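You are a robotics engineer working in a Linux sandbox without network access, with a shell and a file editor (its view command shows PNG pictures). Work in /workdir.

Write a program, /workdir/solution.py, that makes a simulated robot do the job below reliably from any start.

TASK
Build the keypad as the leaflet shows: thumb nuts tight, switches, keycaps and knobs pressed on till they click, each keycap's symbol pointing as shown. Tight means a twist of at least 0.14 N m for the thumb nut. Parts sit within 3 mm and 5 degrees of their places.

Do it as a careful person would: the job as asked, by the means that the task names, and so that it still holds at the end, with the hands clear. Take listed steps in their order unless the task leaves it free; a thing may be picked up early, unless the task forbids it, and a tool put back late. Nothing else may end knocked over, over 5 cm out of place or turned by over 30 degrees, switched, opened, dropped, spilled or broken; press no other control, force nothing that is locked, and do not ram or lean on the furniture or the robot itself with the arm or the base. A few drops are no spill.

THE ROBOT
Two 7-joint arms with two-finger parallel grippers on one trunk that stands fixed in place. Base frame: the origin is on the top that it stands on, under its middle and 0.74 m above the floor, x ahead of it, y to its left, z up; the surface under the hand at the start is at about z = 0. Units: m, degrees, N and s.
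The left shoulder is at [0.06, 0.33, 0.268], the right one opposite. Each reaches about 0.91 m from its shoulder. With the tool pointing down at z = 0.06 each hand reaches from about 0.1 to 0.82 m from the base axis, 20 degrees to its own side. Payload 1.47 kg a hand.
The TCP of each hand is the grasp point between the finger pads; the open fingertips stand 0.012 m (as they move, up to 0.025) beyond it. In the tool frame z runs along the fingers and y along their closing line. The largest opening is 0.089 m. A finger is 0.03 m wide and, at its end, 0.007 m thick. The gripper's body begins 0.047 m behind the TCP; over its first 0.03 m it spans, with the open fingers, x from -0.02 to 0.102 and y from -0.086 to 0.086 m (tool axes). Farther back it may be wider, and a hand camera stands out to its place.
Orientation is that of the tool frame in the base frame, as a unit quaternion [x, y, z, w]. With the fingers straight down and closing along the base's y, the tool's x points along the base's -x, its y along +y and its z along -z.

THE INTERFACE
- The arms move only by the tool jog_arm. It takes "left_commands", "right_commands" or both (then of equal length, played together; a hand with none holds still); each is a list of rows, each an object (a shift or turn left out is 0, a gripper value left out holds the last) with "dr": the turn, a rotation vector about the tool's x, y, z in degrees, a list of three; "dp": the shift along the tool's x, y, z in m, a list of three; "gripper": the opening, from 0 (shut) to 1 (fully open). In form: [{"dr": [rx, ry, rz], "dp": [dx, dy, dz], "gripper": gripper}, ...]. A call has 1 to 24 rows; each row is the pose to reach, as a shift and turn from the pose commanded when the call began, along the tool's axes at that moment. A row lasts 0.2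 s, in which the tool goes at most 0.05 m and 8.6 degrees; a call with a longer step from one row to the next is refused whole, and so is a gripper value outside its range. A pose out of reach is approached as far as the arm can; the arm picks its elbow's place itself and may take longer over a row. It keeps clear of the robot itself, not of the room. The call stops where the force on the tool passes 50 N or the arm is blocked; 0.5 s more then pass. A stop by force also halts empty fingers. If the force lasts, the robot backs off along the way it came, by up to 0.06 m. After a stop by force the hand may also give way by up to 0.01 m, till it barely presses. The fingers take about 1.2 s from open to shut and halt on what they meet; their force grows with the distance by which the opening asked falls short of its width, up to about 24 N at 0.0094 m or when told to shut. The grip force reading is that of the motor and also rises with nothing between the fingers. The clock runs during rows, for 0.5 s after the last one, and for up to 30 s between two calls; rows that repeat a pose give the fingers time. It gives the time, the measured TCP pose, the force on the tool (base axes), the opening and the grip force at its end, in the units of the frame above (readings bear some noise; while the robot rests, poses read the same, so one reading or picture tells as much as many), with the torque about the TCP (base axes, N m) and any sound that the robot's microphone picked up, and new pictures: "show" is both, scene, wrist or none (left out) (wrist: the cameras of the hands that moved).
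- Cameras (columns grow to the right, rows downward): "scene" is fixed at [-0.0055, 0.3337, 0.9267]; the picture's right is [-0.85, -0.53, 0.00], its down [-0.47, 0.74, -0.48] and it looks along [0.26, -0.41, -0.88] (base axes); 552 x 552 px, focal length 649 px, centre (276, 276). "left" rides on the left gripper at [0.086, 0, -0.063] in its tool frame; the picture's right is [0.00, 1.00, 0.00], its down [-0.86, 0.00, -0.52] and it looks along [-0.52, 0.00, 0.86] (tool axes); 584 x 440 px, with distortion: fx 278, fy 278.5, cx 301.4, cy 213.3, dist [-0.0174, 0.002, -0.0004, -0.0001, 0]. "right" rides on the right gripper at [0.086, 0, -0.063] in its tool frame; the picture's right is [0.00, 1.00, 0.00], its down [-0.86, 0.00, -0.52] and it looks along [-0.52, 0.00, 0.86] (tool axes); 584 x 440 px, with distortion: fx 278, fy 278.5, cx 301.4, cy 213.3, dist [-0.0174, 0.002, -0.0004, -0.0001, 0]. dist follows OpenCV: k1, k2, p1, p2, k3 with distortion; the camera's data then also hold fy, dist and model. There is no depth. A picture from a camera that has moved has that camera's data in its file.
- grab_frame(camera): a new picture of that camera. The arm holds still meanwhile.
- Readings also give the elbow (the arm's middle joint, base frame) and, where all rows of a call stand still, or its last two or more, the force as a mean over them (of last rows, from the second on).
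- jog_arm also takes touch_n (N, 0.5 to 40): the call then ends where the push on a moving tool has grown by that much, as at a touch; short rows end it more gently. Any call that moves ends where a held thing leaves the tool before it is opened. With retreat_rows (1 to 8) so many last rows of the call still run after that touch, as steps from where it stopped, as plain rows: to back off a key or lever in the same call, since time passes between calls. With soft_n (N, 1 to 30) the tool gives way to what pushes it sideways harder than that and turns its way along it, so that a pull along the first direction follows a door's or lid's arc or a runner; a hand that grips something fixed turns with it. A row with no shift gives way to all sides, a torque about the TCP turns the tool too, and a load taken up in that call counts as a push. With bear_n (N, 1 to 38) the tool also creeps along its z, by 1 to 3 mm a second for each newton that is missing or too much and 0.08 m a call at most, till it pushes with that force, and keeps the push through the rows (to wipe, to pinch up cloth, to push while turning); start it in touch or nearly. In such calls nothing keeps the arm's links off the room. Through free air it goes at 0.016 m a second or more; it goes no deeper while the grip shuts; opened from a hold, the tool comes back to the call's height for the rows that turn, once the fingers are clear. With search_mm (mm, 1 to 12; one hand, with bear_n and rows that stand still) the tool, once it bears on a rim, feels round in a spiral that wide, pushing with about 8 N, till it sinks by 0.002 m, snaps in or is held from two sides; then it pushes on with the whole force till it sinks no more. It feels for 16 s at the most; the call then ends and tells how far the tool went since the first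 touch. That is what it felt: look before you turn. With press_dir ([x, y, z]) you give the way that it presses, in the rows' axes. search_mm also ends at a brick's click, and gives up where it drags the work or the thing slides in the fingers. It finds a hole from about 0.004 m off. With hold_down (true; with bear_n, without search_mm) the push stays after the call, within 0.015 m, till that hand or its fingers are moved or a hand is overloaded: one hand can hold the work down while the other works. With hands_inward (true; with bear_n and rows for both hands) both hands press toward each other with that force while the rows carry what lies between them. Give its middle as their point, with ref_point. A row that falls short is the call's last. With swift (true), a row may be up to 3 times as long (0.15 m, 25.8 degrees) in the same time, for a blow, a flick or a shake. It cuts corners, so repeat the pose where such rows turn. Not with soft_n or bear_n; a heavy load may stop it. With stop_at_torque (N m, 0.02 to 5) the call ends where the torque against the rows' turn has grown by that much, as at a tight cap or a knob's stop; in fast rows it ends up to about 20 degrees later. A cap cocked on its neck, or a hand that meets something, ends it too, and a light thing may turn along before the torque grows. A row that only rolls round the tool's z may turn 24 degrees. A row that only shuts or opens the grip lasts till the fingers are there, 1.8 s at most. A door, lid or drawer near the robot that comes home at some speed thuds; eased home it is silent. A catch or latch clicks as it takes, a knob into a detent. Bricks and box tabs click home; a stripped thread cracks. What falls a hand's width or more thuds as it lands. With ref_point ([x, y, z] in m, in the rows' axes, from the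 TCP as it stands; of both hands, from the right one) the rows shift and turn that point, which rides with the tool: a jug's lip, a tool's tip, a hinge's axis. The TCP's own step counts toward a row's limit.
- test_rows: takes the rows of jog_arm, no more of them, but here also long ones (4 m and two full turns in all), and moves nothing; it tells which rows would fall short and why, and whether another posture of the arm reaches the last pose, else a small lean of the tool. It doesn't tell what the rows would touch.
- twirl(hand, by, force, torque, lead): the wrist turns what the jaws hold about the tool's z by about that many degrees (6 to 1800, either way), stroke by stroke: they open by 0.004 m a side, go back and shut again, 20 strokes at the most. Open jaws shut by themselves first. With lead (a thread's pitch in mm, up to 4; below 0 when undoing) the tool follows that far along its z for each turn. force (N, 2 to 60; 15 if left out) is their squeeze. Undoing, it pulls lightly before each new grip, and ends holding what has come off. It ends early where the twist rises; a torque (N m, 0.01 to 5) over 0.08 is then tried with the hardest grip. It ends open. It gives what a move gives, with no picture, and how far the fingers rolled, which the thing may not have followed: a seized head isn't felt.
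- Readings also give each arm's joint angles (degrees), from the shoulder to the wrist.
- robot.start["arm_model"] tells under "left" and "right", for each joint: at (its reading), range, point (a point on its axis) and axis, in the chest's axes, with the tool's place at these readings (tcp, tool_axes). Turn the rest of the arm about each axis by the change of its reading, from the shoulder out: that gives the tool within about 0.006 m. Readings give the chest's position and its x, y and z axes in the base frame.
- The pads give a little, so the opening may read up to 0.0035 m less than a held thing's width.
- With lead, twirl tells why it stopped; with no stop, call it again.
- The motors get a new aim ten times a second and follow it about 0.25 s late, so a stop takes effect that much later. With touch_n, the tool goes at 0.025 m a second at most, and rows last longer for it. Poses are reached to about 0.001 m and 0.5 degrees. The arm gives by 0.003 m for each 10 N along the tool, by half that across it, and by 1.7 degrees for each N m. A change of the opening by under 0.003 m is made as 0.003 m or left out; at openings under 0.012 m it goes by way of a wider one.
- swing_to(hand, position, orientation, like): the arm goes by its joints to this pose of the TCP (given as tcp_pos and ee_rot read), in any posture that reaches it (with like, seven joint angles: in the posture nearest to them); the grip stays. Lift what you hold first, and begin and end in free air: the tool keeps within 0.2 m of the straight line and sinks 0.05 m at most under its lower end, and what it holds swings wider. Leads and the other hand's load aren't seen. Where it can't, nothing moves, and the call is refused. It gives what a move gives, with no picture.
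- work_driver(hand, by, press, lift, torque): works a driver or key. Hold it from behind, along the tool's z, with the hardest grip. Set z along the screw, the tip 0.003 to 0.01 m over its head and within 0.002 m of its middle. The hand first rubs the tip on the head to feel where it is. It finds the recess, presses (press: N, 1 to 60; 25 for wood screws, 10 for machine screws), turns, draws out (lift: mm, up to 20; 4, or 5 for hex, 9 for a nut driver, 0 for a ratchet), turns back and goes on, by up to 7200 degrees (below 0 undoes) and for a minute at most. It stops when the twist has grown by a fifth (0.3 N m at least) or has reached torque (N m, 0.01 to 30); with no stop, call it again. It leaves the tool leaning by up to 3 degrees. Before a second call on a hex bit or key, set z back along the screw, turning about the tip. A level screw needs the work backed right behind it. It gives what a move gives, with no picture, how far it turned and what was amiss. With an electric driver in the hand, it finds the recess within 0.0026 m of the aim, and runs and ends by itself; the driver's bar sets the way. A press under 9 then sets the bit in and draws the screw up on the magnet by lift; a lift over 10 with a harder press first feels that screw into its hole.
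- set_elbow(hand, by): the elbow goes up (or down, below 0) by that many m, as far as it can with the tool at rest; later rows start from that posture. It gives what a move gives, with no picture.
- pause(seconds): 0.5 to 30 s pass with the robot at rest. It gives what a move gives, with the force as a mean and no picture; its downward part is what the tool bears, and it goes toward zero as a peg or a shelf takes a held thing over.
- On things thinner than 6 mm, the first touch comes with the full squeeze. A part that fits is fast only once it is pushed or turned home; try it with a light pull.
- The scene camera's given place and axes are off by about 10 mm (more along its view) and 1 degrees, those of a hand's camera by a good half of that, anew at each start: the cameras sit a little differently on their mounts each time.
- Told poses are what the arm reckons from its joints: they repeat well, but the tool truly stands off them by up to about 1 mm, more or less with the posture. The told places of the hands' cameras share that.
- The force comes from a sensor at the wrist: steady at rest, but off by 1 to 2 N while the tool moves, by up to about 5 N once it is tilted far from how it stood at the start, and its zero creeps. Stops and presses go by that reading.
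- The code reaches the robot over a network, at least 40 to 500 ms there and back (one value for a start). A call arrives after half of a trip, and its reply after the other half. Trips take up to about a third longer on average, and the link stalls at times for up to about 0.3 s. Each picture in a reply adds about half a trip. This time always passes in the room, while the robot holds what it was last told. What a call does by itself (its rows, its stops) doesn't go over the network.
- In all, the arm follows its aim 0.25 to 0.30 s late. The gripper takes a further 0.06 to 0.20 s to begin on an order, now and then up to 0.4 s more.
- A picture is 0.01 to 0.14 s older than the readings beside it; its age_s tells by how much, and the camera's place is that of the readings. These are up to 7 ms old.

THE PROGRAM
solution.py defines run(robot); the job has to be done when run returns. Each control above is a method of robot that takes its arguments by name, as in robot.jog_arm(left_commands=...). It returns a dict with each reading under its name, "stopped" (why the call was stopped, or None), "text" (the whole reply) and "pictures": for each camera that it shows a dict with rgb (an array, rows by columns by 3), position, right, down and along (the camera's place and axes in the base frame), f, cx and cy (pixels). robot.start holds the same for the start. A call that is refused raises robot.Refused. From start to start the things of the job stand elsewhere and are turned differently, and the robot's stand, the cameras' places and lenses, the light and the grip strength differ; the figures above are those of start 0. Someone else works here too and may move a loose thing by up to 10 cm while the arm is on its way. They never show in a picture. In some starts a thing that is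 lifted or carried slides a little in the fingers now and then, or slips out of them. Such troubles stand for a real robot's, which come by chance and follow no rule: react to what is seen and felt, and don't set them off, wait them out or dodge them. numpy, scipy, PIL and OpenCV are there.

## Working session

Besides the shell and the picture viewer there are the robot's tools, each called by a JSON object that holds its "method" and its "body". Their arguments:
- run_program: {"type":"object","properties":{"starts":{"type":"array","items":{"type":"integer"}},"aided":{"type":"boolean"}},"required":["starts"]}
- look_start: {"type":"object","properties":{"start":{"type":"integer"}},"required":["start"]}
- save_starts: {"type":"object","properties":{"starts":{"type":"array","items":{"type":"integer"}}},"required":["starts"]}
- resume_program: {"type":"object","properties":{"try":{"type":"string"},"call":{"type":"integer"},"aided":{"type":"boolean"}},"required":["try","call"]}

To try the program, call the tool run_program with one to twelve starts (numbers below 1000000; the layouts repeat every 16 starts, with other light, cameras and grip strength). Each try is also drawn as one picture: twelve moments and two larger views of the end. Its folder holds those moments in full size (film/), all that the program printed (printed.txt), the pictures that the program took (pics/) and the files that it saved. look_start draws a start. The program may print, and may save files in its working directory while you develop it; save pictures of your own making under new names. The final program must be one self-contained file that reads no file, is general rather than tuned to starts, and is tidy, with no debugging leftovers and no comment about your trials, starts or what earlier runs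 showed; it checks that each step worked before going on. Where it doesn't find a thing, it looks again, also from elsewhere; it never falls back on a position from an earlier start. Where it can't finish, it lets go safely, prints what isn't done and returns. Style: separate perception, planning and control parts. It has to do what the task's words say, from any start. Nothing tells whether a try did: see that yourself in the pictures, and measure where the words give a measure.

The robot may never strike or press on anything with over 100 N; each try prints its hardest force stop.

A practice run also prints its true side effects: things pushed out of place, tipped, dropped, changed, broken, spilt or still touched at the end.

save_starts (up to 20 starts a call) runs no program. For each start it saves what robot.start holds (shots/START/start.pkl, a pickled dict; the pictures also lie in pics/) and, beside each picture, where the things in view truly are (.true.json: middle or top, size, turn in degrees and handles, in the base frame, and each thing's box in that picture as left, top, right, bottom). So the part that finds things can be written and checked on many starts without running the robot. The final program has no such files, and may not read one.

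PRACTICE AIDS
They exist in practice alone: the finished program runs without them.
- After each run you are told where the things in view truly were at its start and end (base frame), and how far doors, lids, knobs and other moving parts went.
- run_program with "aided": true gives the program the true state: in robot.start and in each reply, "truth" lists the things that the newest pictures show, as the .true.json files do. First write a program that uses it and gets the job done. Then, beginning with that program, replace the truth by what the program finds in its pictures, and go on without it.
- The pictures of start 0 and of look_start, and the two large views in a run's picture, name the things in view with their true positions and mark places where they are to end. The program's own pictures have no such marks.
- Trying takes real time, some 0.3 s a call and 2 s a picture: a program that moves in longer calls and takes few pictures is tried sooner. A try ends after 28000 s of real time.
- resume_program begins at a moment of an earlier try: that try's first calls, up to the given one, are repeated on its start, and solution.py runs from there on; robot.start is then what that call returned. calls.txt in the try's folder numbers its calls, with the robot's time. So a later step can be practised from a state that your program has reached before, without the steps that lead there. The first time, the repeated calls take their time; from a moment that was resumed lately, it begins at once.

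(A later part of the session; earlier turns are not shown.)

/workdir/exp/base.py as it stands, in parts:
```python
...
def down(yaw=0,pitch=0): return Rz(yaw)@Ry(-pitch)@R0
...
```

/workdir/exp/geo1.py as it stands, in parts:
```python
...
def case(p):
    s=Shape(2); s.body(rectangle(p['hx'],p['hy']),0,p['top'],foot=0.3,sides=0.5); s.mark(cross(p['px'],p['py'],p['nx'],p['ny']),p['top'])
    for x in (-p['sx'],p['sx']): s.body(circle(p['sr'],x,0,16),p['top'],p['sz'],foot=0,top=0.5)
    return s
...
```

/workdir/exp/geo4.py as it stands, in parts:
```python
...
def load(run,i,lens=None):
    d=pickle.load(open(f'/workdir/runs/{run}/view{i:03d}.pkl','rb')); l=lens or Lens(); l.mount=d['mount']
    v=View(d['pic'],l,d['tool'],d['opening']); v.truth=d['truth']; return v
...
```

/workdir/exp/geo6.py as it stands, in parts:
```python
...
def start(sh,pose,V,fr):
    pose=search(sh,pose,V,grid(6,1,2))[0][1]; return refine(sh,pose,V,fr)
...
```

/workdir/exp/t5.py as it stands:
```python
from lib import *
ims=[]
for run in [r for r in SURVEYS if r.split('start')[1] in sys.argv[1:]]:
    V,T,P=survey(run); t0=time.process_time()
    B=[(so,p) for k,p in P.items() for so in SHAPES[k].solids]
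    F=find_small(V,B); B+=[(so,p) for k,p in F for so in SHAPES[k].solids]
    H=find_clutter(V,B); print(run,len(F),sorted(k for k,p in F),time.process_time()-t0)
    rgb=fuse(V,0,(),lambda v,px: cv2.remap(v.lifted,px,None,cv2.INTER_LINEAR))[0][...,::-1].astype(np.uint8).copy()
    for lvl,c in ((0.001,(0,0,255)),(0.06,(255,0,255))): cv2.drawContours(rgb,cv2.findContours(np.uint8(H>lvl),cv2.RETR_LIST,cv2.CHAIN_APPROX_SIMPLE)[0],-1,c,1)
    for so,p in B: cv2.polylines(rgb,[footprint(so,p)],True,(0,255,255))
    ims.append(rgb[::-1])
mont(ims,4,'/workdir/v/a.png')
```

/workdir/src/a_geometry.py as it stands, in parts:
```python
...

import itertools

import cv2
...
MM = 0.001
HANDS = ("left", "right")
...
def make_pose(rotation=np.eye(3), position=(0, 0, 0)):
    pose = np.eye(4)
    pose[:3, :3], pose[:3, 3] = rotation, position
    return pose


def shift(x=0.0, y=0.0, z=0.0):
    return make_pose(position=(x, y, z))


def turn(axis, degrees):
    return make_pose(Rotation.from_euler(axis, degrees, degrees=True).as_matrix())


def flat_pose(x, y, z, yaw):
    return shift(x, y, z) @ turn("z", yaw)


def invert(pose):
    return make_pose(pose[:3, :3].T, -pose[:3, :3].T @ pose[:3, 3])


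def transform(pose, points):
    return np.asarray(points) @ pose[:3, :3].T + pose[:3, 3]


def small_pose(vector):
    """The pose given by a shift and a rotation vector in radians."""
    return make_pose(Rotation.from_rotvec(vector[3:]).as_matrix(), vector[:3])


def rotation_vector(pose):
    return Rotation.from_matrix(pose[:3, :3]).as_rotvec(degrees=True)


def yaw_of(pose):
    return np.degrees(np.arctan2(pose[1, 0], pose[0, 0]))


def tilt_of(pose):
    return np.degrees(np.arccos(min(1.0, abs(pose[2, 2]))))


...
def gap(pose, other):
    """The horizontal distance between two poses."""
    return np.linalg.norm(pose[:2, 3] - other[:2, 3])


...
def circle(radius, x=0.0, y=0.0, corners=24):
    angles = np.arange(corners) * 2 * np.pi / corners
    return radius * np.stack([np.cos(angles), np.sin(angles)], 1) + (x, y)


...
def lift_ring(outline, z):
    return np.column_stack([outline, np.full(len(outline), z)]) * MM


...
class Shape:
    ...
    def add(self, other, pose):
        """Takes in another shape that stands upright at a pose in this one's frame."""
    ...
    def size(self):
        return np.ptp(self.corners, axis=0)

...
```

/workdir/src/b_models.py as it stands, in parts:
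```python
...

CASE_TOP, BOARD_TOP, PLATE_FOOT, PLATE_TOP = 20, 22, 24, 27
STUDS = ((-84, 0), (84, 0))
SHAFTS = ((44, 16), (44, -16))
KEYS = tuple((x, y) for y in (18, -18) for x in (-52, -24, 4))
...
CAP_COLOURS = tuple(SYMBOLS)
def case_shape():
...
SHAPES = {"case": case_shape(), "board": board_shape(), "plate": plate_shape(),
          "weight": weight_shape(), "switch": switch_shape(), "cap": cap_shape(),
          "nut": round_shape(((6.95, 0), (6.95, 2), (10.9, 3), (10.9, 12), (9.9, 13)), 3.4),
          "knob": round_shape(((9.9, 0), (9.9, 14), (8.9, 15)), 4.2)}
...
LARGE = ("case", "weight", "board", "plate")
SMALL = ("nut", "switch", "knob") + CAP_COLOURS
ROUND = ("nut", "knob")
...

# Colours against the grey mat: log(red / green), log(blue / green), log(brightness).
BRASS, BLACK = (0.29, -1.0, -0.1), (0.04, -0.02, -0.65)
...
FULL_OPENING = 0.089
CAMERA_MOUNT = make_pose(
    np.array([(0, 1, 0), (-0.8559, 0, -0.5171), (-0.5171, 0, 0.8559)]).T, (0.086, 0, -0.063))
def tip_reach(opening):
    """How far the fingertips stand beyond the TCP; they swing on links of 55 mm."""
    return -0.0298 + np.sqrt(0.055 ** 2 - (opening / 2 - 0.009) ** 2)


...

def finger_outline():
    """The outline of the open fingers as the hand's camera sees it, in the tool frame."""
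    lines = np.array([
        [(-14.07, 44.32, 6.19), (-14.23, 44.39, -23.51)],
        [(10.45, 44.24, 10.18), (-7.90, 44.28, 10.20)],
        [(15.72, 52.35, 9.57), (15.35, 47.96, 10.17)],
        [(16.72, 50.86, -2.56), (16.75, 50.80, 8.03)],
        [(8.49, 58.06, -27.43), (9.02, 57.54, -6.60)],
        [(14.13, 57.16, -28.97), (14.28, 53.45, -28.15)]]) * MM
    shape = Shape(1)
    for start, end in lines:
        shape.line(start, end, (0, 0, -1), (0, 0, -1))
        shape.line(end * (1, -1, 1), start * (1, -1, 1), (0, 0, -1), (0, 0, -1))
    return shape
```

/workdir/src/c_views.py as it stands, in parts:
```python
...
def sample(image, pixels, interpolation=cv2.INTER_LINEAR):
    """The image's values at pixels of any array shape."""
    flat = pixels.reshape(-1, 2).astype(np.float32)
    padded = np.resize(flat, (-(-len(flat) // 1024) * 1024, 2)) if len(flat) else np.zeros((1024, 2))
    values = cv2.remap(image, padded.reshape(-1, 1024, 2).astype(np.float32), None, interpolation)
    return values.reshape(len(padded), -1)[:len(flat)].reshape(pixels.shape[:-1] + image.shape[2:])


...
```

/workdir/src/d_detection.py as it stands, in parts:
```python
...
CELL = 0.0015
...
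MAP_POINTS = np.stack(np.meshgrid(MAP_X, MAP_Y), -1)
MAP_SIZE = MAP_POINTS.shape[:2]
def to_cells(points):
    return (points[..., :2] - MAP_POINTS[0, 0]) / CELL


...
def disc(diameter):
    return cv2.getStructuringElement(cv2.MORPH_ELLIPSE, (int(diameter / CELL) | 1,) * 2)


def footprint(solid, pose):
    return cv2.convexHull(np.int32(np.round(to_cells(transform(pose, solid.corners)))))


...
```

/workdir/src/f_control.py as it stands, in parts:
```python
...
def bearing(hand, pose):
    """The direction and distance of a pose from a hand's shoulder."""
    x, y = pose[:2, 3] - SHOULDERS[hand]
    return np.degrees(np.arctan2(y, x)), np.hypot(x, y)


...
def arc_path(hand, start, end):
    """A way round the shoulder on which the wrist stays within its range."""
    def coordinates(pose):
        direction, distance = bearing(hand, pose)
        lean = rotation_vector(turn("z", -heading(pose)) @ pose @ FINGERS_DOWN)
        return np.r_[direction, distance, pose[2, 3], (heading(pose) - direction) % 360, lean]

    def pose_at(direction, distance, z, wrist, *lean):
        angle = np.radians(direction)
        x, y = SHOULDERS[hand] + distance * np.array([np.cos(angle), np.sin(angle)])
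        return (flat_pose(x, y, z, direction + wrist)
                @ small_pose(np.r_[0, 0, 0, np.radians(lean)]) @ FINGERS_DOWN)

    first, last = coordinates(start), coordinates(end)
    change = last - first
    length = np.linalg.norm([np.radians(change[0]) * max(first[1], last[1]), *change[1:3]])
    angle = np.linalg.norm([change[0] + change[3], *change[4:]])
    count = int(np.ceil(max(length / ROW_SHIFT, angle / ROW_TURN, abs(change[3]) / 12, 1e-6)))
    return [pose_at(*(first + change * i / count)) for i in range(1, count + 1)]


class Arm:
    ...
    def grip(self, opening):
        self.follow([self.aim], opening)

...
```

View /workdir/v/a.png

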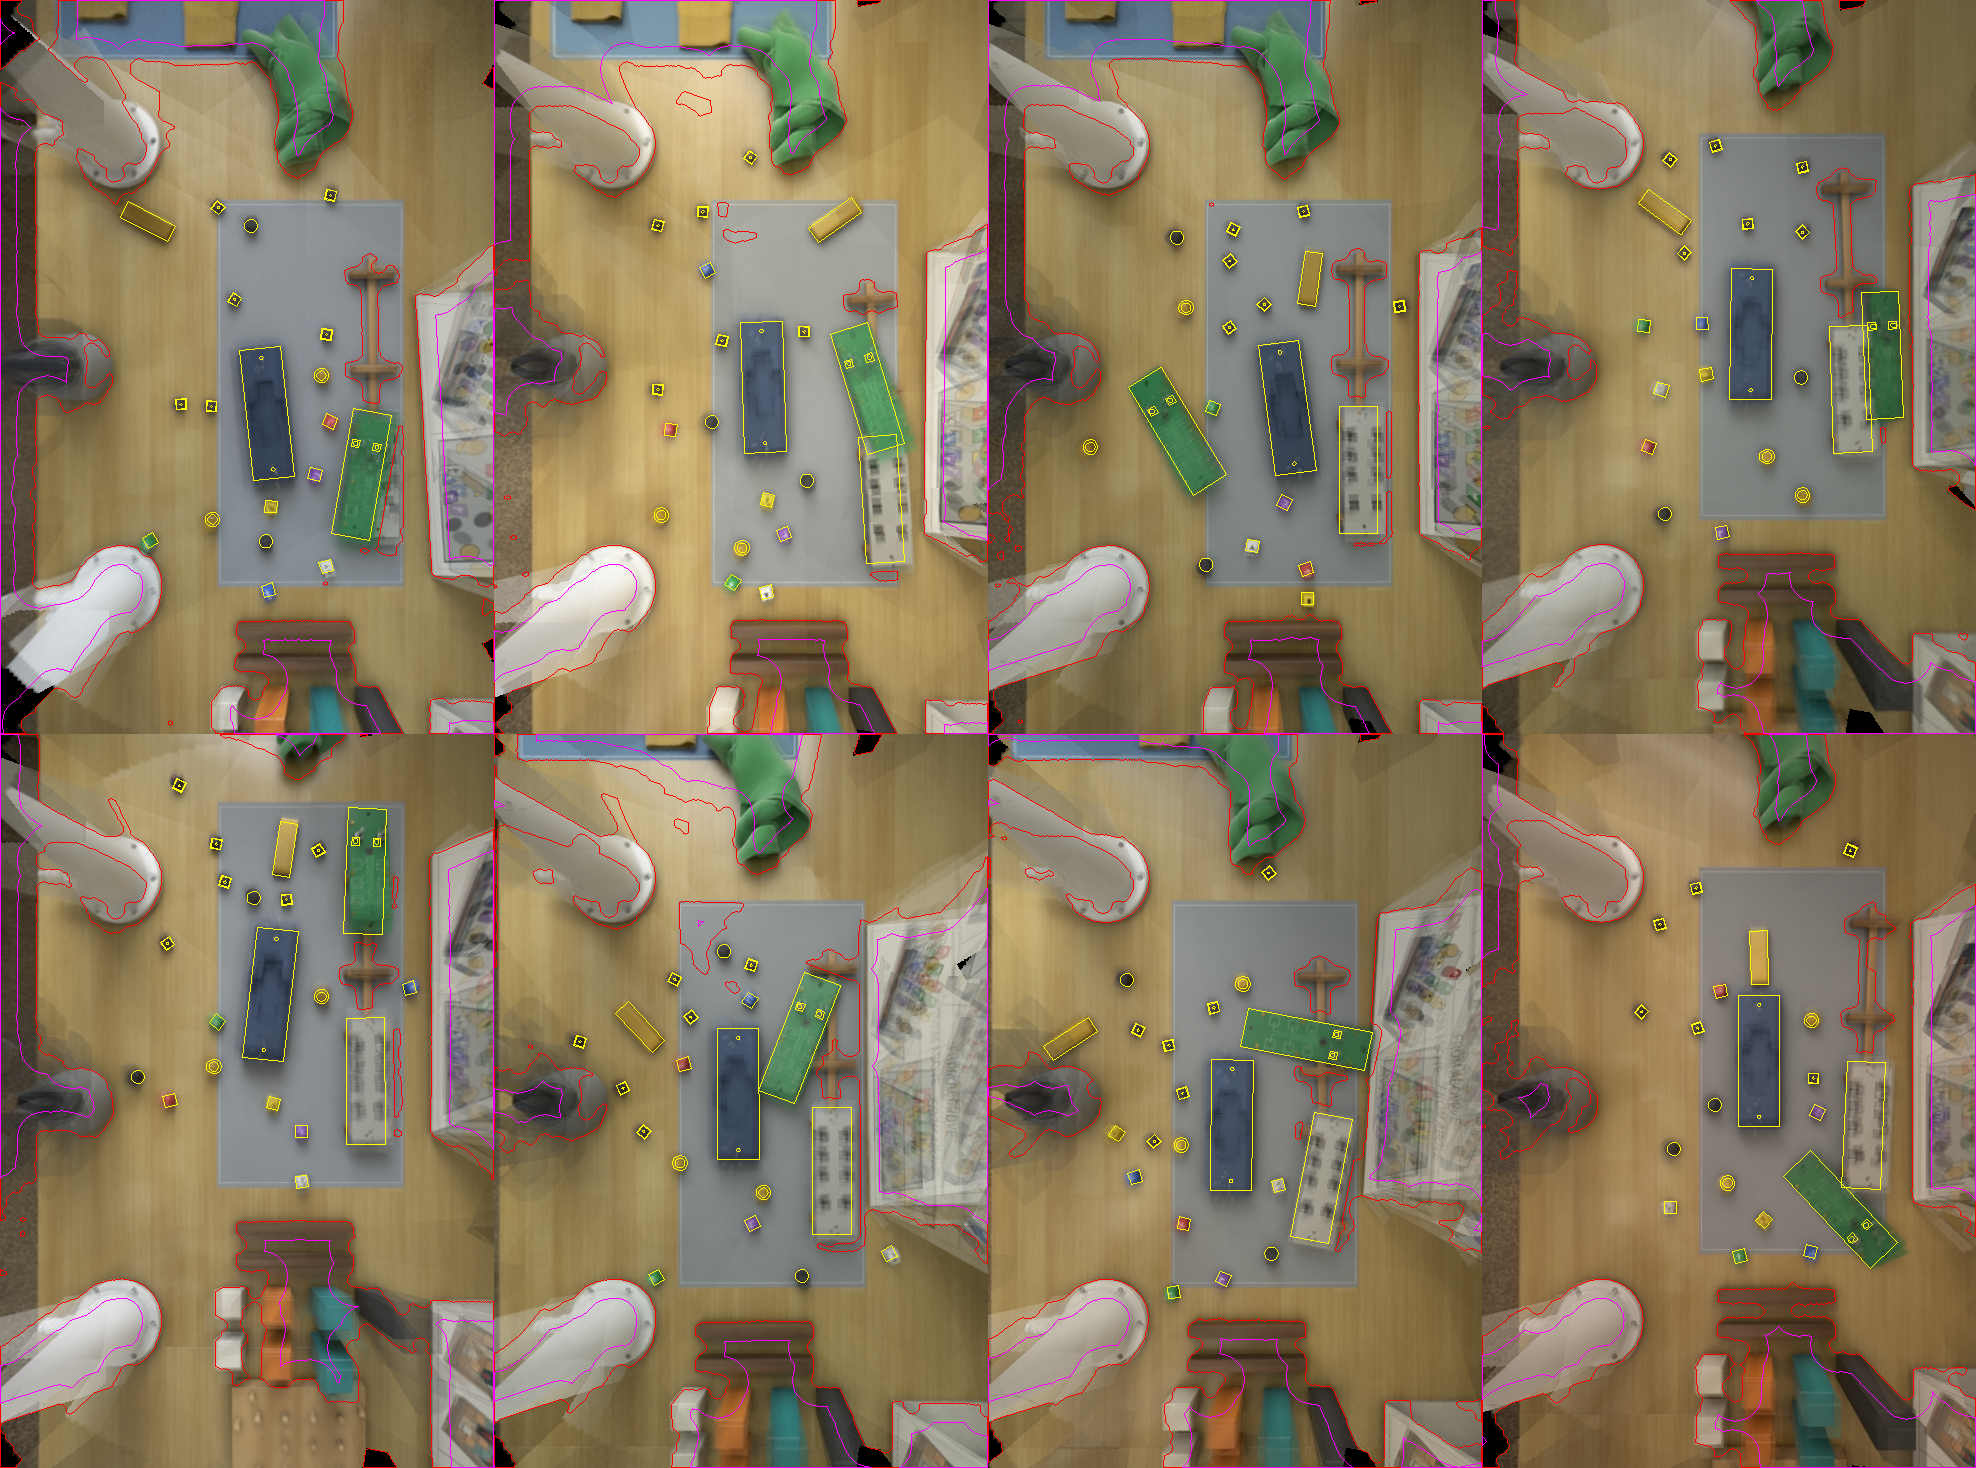

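```bash
cd /workdir
cat > src/e_planning.py <<'EOF'


# ==========================================================================
# Planning: what lies where, and how a hand can get at it
# ==========================================================================

SHOULDERS = {"left": np.array([0.06, 0.33]), "right": np.array([0.06, -0.33])}
ROBOT_FEET = ((SHOULDERS["left"], 0.064), (SHOULDERS["right"], 0.064), (np.zeros(2), 0.045))
FINGERS_DOWN = make_pose(np.diag([-1.0, 1.0, -1.0]))
ROW_SHIFT, ROW_TURN = 0.045, 7.8
HALF_FINGER = 0.015
HOVER = 0.055
FLIP_PITCH = -64


@dataclass(eq=False)
class Part:
    kind: str
    pose: np.ndarray

    @property
    def shape(self):
        return SHAPES[self.kind]

    @property
    def corners(self):
        return transform(self.pose, self.shape.corners)

    @property
    def middle(self):
        return self.pose @ self.shape.middle

    @property
    def toppled(self):
        return self.pose[2, 2] < np.cos(np.radians(45 if self.kind in LARGE else 20))

    @property
    def blockers(self):
        return [(solid, self.pose) for solid in self.shape.solids]


@dataclass(eq=False)
class Grasp:
    """A way to take a part; purpose is "fit", "move" or "flip"."""
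    hand: str
    tool: np.ndarray
    width: float
    opening: float
    purpose: str
    cost: float
    spin: float = 0.0


class Room:
    """What is known of the table: the keypad so far, the loose parts and the clutter."""

    def __init__(self):
        self.case, self.keypad, self.fitted = None, case_shape(), []
        self.loose = []
        self.clutter = np.zeros(MAP_SIZE, np.float32)
        self.failed_grasps = []

    def take_in(self, site, spin=0.0):
        self.fitted.append(site)
        self.keypad.add(SHAPES[site.kind], site.seat @ turn("z", spin))

    def blockers(self, but=None):
        keypad = [] if self.case is None or but is self.case else self.keypad.solids
        return ([(solid, self.case.pose) for solid in keypad]
                + [blocker for part in self.loose if part is not but for blocker in part.blockers])

    def blockers_near(self, part):
        reach = np.linalg.norm(part.shape.size) / 2 + 0.04
        return [(solid, pose) for solid, pose in self.blockers(part) if solid.depth(
            transform(invert(pose), part.middle[:3, 3])) > -reach]

    def lying_on(self, part):
        """The loose parts that cover a part, wholly or partly."""
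        def cells(body):
            mask = np.zeros(MAP_SIZE, np.uint8)
            return cv2.fillConvexPoly(mask, footprint(body.shape, body.pose), 1) > 0

        def height(body, points):
            if body.kind in SMALL:
                return body.middle[2, 3]
            origin, normal = body.pose[:3, 3], body.pose[:3, 2]
            return origin[2] - (points.mean(0) - origin[:2]) @ normal[:2] / normal[2]

        mine, covers = cells(part), []
        for other in self.loose:
            shared = MAP_POINTS[mine & cells(other)]
            if other is not part and len(shared) > 25 and (height(other, shared)
                                                           > height(part, shared) + 2 * MM):
                covers.append(other)
        return covers


class Obstacles:
    """Height maps of all that a hand has to keep clear of."""

    def __init__(self, room, but=None):
        known = np.zeros(MAP_SIZE, np.float32)
        for solid, pose in room.blockers(but):
            inside = cv2.fillConvexPoly(np.zeros(MAP_SIZE, np.uint8), footprint(solid, pose), 1) > 0
            top = transform(pose, solid.high)
            normal = pose[:3, 2]
            if normal[2] > 0.8:
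                heights = top[0, 2] - (MAP_POINTS[inside] - top[0, :2]) @ normal[:2] / normal[2]
            else:
                heights = transform(pose, solid.corners)[:, 2].max()
            known[inside] = np.maximum(known[inside], heights)
        for middle, radius in ROBOT_FEET:
            distance = np.linalg.norm(MAP_POINTS - middle, axis=-1)
            known[distance < radius] = 0.012
            known[distance < radius - 0.018] = 0.4
        self.maps = np.dstack([cv2.dilate(known, disc(0.003)), cv2.dilate(known, disc(0.009)),
                               np.float32(room.clutter)])
        self.clearance = CELL * cv2.distanceTransform(
            np.uint8((known == 0) & (room.clutter == 0)), cv2.DIST_L2, 5)

    def risk(self, points):
        """0 where the points are clear of everything, 10 and more where they hit a known thing."""
        heights = sample(self.maps, to_cells(points), cv2.INTER_NEAREST)
        depths = np.where(heights > 0, heights - points[..., 2:], 0).reshape(-1, 3)
        hit, close, unsure = np.clip(depths.max(0), 0, None)
        return (10 * (hit > 0) + 20 * np.mean(depths[:, 0] > 0) + 1.2 * (close > 0)
                + 4 * np.tanh(unsure / 0.012) + 20 * np.mean(depths[:, 2] > 0))

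    def hand_risk(self, tool, opening):
        return self.risk(transform(tool, hand_points(round(opening, 3))))


def tool_pose(position, yaw, pitch=0.0):
    """The tool with its fingers down. At yaw 0 they close along y and the camera is at -x;
    a pitch above 0 lowers the camera's side."""
    return flat_pose(*position, yaw) @ turn("y", -pitch) @ FINGERS_DOWN


def heading(tool):
    return np.degrees(np.arctan2(-tool[0, 1], tool[1, 1]))


def bearing(hand, pose):
    """The direction and distance of a pose from a hand's shoulder."""
    x, y = pose[:2, 3] - SHOULDERS[hand]
    return np.degrees(np.arctan2(y, x)), np.hypot(x, y)


def wrist_angle(hand, tool):
    return (heading(tool) - bearing(hand, tool)[0]) % 360


def strain(hand, tool):
    """0 for a pose in the middle of an arm's range, growing toward its limits."""
    distance = bearing(hand, tool)[1]
    forearm = bearing(hand, tool @ shift(z=-0.27))[1]
    outward = np.degrees(np.arcsin(np.clip((distance - forearm) / 0.27, -1, 1)))
    other = bearing(HANDS[hand == "left"], tool)[1]
    return (max(0.21 - forearm, 0) * 60 + max(forearm - 0.45, 0) * 5 + max(forearm - 0.66, 0) * 150
            + max(0.25 - other, 0) * 60 + max(outward - 10 - 90 * max(distance - 0.3, 0), 0) * 0.3
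            + max(abs(wrist_angle(hand, tool) - 175) - 150, 0) * 0.12)


def straight_path(start, end, step=ROW_SHIFT):
    motion = invert(start) @ end
    vector = np.r_[motion[:3, 3], np.radians(rotation_vector(motion))]
    count = int(np.ceil(max(np.linalg.norm(vector[:3]) / step,
                            np.degrees(np.linalg.norm(vector[3:])) / ROW_TURN, 1e-6)))
    return [start @ small_pose(vector * i / count) for i in range(1, count + 1)]


def arc_path(hand, start, end):
    """A way round the shoulder on which the wrist stays within its range."""
    def coordinates(pose):
        lean = rotation_vector(turn("z", -heading(pose)) @ pose @ FINGERS_DOWN)
        return np.r_[bearing(hand, pose), pose[2, 3], wrist_angle(hand, pose), lean]

    def pose_at(direction, distance, z, wrist, *lean):
        angle = np.radians(direction)
        x, y = SHOULDERS[hand] + distance * np.array([np.cos(angle), np.sin(angle)])
        return (flat_pose(x, y, z, direction + wrist)
                @ small_pose(np.r_[0, 0, 0, np.radians(lean)]) @ FINGERS_DOWN)

    first, last = coordinates(start), coordinates(end)
    change = last - first
    length = np.linalg.norm([np.radians(change[0]) * max(first[1], last[1]), *change[1:3]])
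    angle = np.linalg.norm([change[0] + change[3], *change[4:]])
    count = int(np.ceil(max(length / ROW_SHIFT, angle / ROW_TURN, abs(change[3]) / 12, 1e-6)))
    return [pose_at(*(first + change * i / count)) for i in range(1, count + 1)]


def open_air(hand, tool):
    """An upright pose with the same wrist angle, away from the robot and the table's far side."""
    direction = np.clip(bearing(hand, tool)[0] * (1 if hand == "right" else -1), 30, 60)
    direction *= 1 if hand == "right" else -1
    x, y = SHOULDERS[hand] + 0.33 * np.array([np.cos(np.radians(direction)),
                                              np.sin(np.radians(direction))])
    return tool_pose((x, y, tool[2, 3]), direction + wrist_angle(hand, tool))


def routes(hand, start, end, points, obstacles):
    """Ways through free air for a hand whose outline is the points, the safest first."""
    def raised(pose, floor):
        return shift(z=max(floor - transform(pose, points)[:, 2].min(), 0)) @ pose

    ways = []
    for floor, detour in itertools.product((0.05, 0.09, 0.15), (False, True)):
        stops = [start, raised(start, floor), raised(end, floor), end]
        if detour:
            stops[2:2] = [open_air(hand, stops[1]), open_air(hand, stops[2])]
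        path = [pose for a, b in zip(stops, stops[1:]) if not np.allclose(a, b, atol=1e-4)
                for pose in arc_path(hand, a, b)] or [end]
        flight = [pose for pose in path if min(gap(pose, start), gap(pose, end)) > 0.004] or [end]
        cost = max(obstacles.risk(transform(pose, points[::2]) - (0, 0, 0.008))
                   + max(strain(hand, pose) - 3, 0) for pose in flight)
        ways.append((cost + 8 * floor + 0.7 * detour, path))
    return [path for _, path in sorted(ways, key=lambda way: way[0])]


def level_frame(part):
    """A level frame under a small part's middle; if it lies on its side, its top faces -x."""
    up = part.pose[:3, 2]
    on_side = abs(up[2]) < np.cos(np.radians(20))
    yaw = np.degrees(np.arctan2(-up[1], -up[0])) if on_side else yaw_of(part.pose)
    return flat_pose(*part.middle[:2, 3], part.corners[:, 2].min(), yaw), on_side


def pinch(frame, x, y, tip, yaw, pitch, width, middle=0.0, aside=0.0):
    """The tool round the point (x, y, middle) of a frame, its lowest corner at the height tip."""
    sine, cosine = np.sin(np.radians(pitch)), np.cos(np.radians(pitch))
    depth = (middle - tip - HALF_FINGER * abs(sine) + aside * sine) / cosine
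    return frame @ tool_pose((x, y, middle), yaw, pitch) @ shift(-aside, 0, depth - tip_reach(width))


def holds(part):
    """The ways to close the fingers on a part, as (tool, width, purpose, cost)."""
    pitches = (12, -12, 24, -24, 34, -36, -48)
    if part.kind in LARGE:
        for x, y, tip, yaw, width, cost, fits in LARGE_HOLDS[part.kind]:
            for pitch in (0,) + pitches:
                low = tip if pitch == 0 or part.kind != "weight" else 1.5
                tool = pinch(part.pose, x * MM, y * MM, low * MM, yaw, pitch, width * MM,
                             (low + 5) * MM)
                purpose = "fit" if fits and pitch == 0 else "move"
                yield tool, width * MM, purpose, cost + abs(pitch) / 30
        return
    frame, on_side = level_frame(part)
    middle = part.middle[2, 3] - frame[2, 3]
    level = tilt_of(part.pose) < 3
    for yaw in range(0, 360, 30):
        square = yaw % 90 == 0 or (part.kind in ROUND and not on_side)
        width = np.ptp(transform(invert(frame @ turn("z", yaw)), part.corners)[:, 1])
        if square and part.toppled and (yaw == 0 or not on_side):
            for pitch in (10, 0):
                tool = pinch(frame, 0, 0, 1.2 * MM, yaw, pitch, width, middle, -8 * MM)
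                yield tool, width, "flip", 1 - pitch / 10
        if square and level and not part.toppled:
            tip, neck = SMALL_HOLDS.get(part.kind, SMALL_HOLDS["cap"])
            for aside in (0, 5, -5):
                tool = pinch(frame, 0, 0, tip * MM, yaw, 0, neck * MM, middle, aside * MM)
                yield tool, neck * MM, "fit", abs(aside) * 0.3
        for pitch, aside in [(0, 0), (0, 9), (0, -9)] + [(p, np.sign(p) * 8) for p in pitches]:
            tool = pinch(frame, 0, 0, 1.3 * MM, yaw, pitch, width, middle, aside * MM)
            yield tool, width, "move", abs(pitch) / 30 + 0.2 * bool(aside) + 5 * (not square)


def fitting_cost(hand, tool, width, room, obstacles):
    """How awkward a tool pose at the keypad is; the camera should look along the keypad."""
    local = invert(room.case.pose) @ tool
    camera = transform(local, CAMERA_MOUNT[:3, 3])
    return (strain(hand, tool) + obstacles.hand_risk(tool, width + 0.007)
            + 2.5 * abs(np.sin(np.radians(heading(local)))) + 4 * max(abs(camera[0]) - 0.08, 0))


def grasps(part, site, room, busy_hand):
    """The grasps for a part, the best first; without a site, only those that move it aside."""
    obstacles, found = Obstacles(room, part), []
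    for tool, width, purpose, cost in holds(part):
        openings = [min(width + slack, FULL_OPENING) for slack in (0.014, 0.008)]
        risks = [obstacles.hand_risk(tool, opening) + extra
                 for opening, extra in zip(openings, (0, 0.5))]
        cost += min(risks) + sum(6 for failed in room.failed_grasps if gap(failed, tool) < 0.006
                                 and np.linalg.norm(rotation_vector(invert(failed) @ tool)) < 10)
        if purpose == "fit" and site is None:
            purpose = "move"
        for hand in HANDS:
            grasp = Grasp(hand, tool, width, openings[np.argmin(risks)], purpose,
                          cost + strain(hand, tool) + 0.4 * (hand != busy_hand))
            if purpose == "fit":
                def spin_cost(spin):
                    goal = room.case.pose @ site.seat @ turn("z", spin) @ invert(part.pose) @ tool
                    twist = abs(wrist_angle(hand, goal) - wrist_angle(hand, tool))
                    return fitting_cost(hand, goal, width, room, obstacles) + twist / 600
                extra, grasp.spin = min((spin_cost(spin), spin) for spin in spins(part, tool, room, site))
                found.append(replace(grasp, cost=grasp.cost + extra))
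            found.append(replace(grasp, purpose="flip") if purpose == "flip" else
                         replace(grasp, purpose="move", cost=grasp.cost + 4.5))
    return sorted(found, key=lambda grasp: grasp.cost)


def spins(part, tool, room, site):
    """The turns about its own axis with which a part is right at its site."""
    if part.kind in ROUND:
        return [yaw - heading(invert(part.pose) @ tool) for yaw in range(0, 360, 90)]
    return {"weight": (0, 180), "switch": (0, 90, 180, 270)}.get(part.kind, (0,))


def workable(case, room):
    """Whether a hand can work, and turn right round, at both ends of a case that stands there."""
    for x, y in STUDS:
        stud = case @ shift(x * MM, y * MM)
        ring = transform(stud, lift_ring(circle(110), 90))
        if (sample(np.float32(room.clutter), to_cells(ring)).max() > 0.09
                or any(np.linalg.norm(stud[:2, 3] - foot) < 0.12 + radius for foot, radius in ROBOT_FEET)):
            return False
    ends = [case @ shift(x * MM, y * MM) for x, y in STUDS]
    return any(all(0.21 < bearing(hand, end)[1] < 0.66 for end in ends) for hand in HANDS)


def resting_places(part, held, hand, tool, room, flip=False):
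    """Tool poses that set a held part down on free table, the best first."""
    obstacles, places = Obstacles(room, part), []
    spots = MAP_POINTS[::8, ::8].reshape(-1, 2)
    distances = np.linalg.norm(spots - SHOULDERS[hand], axis=1)
    spots = spots[(distances > 0.24) & (distances < 0.58) & (spots[:, 0] > 0.17)
                  & (np.abs(spots[:, 1]) < 0.3)]
    hull = part.shape.corners
    hull = np.vstack([a + (b - a) * np.linspace(0, 1, 14)[:, None] for a, b in
                      itertools.combinations(part.shape.solids[0].low[::max(1, len(hull) // 100)][:8], 2)])
    for yaw in range(0, 360, 15):
        if flip:
            pose = tool_pose((0, 0, 0), yaw, FLIP_PITCH) @ held
        elif part.kind in LARGE:
            pose = turn("z", yaw)
        else:
            pose = turn("z", yaw) @ invert(level_frame(part)[0]) @ part.pose
        body = np.vstack([transform(pose, part.shape.corners),
                          transform(pose @ invert(held), hand_points(0.02)) if flip else np.zeros((0, 3))])
        pose = shift(*-(pose @ part.shape.middle)[:2, 3], -body[:, 2].min()) @ pose
        outline = transform(pose, hull)[:, :2]
        room_round = sample(obstacles.clearance, to_cells(spots[:, None] + outline)).min(1)
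        merit = (3 * np.minimum(room_round / 0.035, 1) - 10 * (room_round < 0.004)
                 - 2 * np.linalg.norm(spots - tool[:2, 3], axis=1))
        for i in np.argsort(-merit)[:60 if part.kind == "case" or flip else 8]:
            goal = shift(*spots[i]) @ pose @ invert(held)
            wrist = wrist_angle(hand, goal)
            cost = strain(hand, goal) - merit[i] + abs(wrist - wrist_angle(hand, tool)) / 300
            if flip and abs(wrist % 180 - 90) > 20:
                continue
            if part.kind == "case" and not workable(shift(*spots[i]) @ pose, room):
                continue
            places.append((cost + obstacles.hand_risk(goal, part.shape.size[1] + 0.012), goal))
    return [goal for _, goal in sorted(places, key=lambda place: place[0])]
EOF
python3 - <<'EOF'
s=open('/workdir/src/a_geometry.py').read()
s=s.replace("import itertools\n","import functools\nimport itertools\nimport re\nfrom dataclasses import dataclass, replace\n")
open('/workdir/src/a_geometry.py','w').write(s)
s=open('/workdir/src/b_models.py').read()
s=s.replace('''# Colours against the grey mat''','''
@dataclass(frozen=True)
class Site:
    """A part's place on the keypad; rim is the height where its foot would meet a rim."""
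    kind: str
    x: float
    y: float
    z: float
    rim: float

    @property
    def seat(self):
        return shift(self.x * MM, self.y * MM, self.z * MM)


WEIGHT_SITE = Site("weight", 0, 0, 10.5, CASE_TOP)
BOARD_SITE = Site("board", 0, 0, CASE_TOP, STUD_TOP)
PLATE_SITE = Site("plate", 0, 0, PLATE_FOOT, SHAFT_TOP)
NUT_SITES = [Site("nut", x, y, PLATE_TOP, STUD_TOP) for x, y in STUDS]
CLICK_SITES = ([Site("switch", x, y, BOARD_TOP, PLATE_TOP) for x, y in KEYS]
               + [Site(colour, x, y, 33.5, STEM_TOP) for colour, (x, y) in zip(CAP_COLOURS, KEYS)]
               + [Site("knob", x, y, 29.5, SHAFT_TOP) for x, y in SHAFTS])

# Where the fingers close on a large part: x, y, height of the tips, yaw, width, a cost, and
# whether the part can be fitted in that grip. On a small part: height of the tips, width.
LARGE_HOLDS = {
    "case": [(x, 0, 5, yaw, 62, abs(x) / 25, False) for x in (0, 25, -25) for yaw in (0, 180)],
    "weight": [(x, 0, 4, yaw, 26, abs(x) / 25, abs(x) < 20)
               for x in (0, 15, -15, 30, -30) for yaw in (0, 180)],
    "board": [(44, 0, 8, yaw, 38, 0, yaw == 0) for yaw in (0, 180)]
    + [(x, y, 8.5, yaw, 6, 1.5, False) for x, y in SHAFTS for yaw in (90, 270)],
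    "plate": [(x, 0, -1.5, yaw, 58, abs(x) / 25, True) for x in (0, 20, -20) for yaw in (0, 180)],
}
SMALL_HOLDS = {"nut": (3.5, 21.8), "knob": (4, 19.8), "switch": (6.5, 14.2), "cap": (2, 17.8)}

# Colours against the grey mat''')
s=s.replace("CASE_TOP, BOARD_TOP, PLATE_FOOT, PLATE_TOP = 20, 22, 24, 27\n","CASE_TOP, BOARD_TOP, PLATE_FOOT, PLATE_TOP = 20, 22, 24, 27\nSTUD_TOP, STEM_TOP, SHAFT_TOP = 35, 37, 39\n")
s=s.replace('''def finger_outline():''','''@functools.lru_cache(maxsize=None)
def hand_points(opening):
    """Points all over the hand, close together at the fingertips, in the tool frame."""
    def slab(z, xs, ys):
        return np.array([(x, side * y, z) for x in xs for y in ys for side in (1, -1)])

    tip, pad = tip_reach(opening) / MM, opening / 2 / MM
    across = np.linspace(-15, 15, 9)
    slabs = [slab(tip - back, across, np.linspace(pad, pad + thick, 3))
             for back, thick in ((0, 7), (7, 8), (16, 9), (28, 12))]
    slabs.append(slab(tip - 45, across[::4], np.linspace(pad, pad + 26, 3)))
    for z in (-47, -77):
        slabs.append(slab(z, (-20, 0, 20), np.linspace(0, max(pad + 42, 52), 5)))
        slabs.append(slab(z, np.linspace(40, 102, 5), (8, 26, 45)))
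    for z, radius in ((-100, 42), (-150, 42), (-200, 55), (-270, 55)):
        slabs.append(np.column_stack([circle(radius, corners=12), np.full(12, z)]))
    return np.vstack(slabs) * MM


def finger_outline():''')
open('/workdir/src/b_models.py','w').write(s)
EOF
python3 - <<'EOF'
import pickle,numpy as np
for s in range(0,16,3):
    d=pickle.load(open(f'/workdir/shots/{s}/start.pkl','rb')); print(d['left_tcp_pos'],d['left_ee_rot'],d['right_tcp_pos'],d['right_ee_rot'])
print(list(d))
EOF
grep -h "heard" runs/01[5-9]*/printed.txt | cut -c1-420 | head -5; grep -h "twirl" runs/013*/printed.txt | cut -c1-700 | head -4
```

```text
[0.3713, 0.1242, 0.3003] [0.0, 1.0, 0.0, 0.0] [0.3058, -0.6464, 0.2821] [0.0, 1.0, 0.0, 0.0]
[0.3789, 0.0985, 0.3051] [-0.001, 1.0, 0.0, 0.0] [0.3801, -0.2638, 0.3243] [0.0, 1.0, 0.0, 0.0]
[0.3538, 0.1686, 0.3277] [-0.001, 1.0, 0.001, 0.0] [0.4367, -0.1533, 0.2847] [0.0, 1.0, 0.0, 0.0]
[0.3584, 0.3868, 0.3269] [-0.003, 1.0, -0.001, 0.003] [0.4606, 0.0479, 0.2417] [0.0, 1.0, 0.0, 0.0]
[0.3899, -0.0359, 0.3249] [-0.001, 1.0, 0.0, 0.0] [0.4651, -0.43, 0.3135] [0.0, 1.0, 0.0, 0.0]
[0.4011, 0.2306, 0.3337] [0.0, 1.0, 0.0, 0.0] [0.4294, -0.1724, 0.3026] [-0.002, 1.0, 0.0, 0.0]
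['stopped', 'text', 't', 'left_tcp_pos', 'left_ee_rot', 'left_wrist_force', 'left_torque', 'left_grip_width', 'left_finger_force', 'left_joint angles', 'left_elbow', 'right_tcp_pos', 'right_ee_rot', 'right_wrist_force', 'right_torque', 'right_grip_width', 'right_finger_force', 'right_joint angles', 'right_elbow', 'chest position', 'chest axes', 'pictures', 'arm_model']
[32] bear l t 126.1 p [ 321.7 -103.6   53.9] F [-1.1  0.3  2.5] w 0.0136 ['the left tool went since the first touch: [-0.0012, 0.0028, -0.0048]', 'heard: snap', 'stopped in row 10 (left hand): it sank and bears again, or is held from two sides; the commanded pose is now the measured one']
[50] bear l t 145.2 p [286.  -78.1  53.2] F [-6.8  5.1 20.7] w 0.0136 ['heard: snap']
[63] bear 18 l t 261.3 p [ 320.6 -174.7   57.2] F [-4.9  5.1 18.8] w 0.0201 ['heard: snap']
[1] twirl l t 292.4 p [305.2 -45.6  55.7] e [0. 0. 0.] [0. 0. 0.] F [-0.5  0.3  0.1] T [-0.03, -0.09, -0.02] w 0.0332 0.1 ['fingers rolled: 317.0', 'strokes: 5', 'stopped: the twist at the wrist rose to the torque asked for']
[3] twirl l t 304.9 p [304.9 -45.6  55.6] e [0. 0. 0.] [0. 0. 0.] F [-0.6 -0.3  0.4] T [0.05, -0.11, -0.02] w 0.0335 0.0 ['fingers rolled: 1.0', 'strokes: 2', 'stopped: the twist at the wrist rose to the torque asked for']
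[5] twirl l t 317.1 p [304.8 -45.5  55.4] e [0. 0. 0.] [0. 0. 0.] F [-0.5  0.   0.4] T [0.01, -0.09, -0.03] w 0.0325 0.1 ['fingers rolled: 1.0', 'strokes: 2', 'stopped: the twist at the wrist rose to the torque asked for']
```

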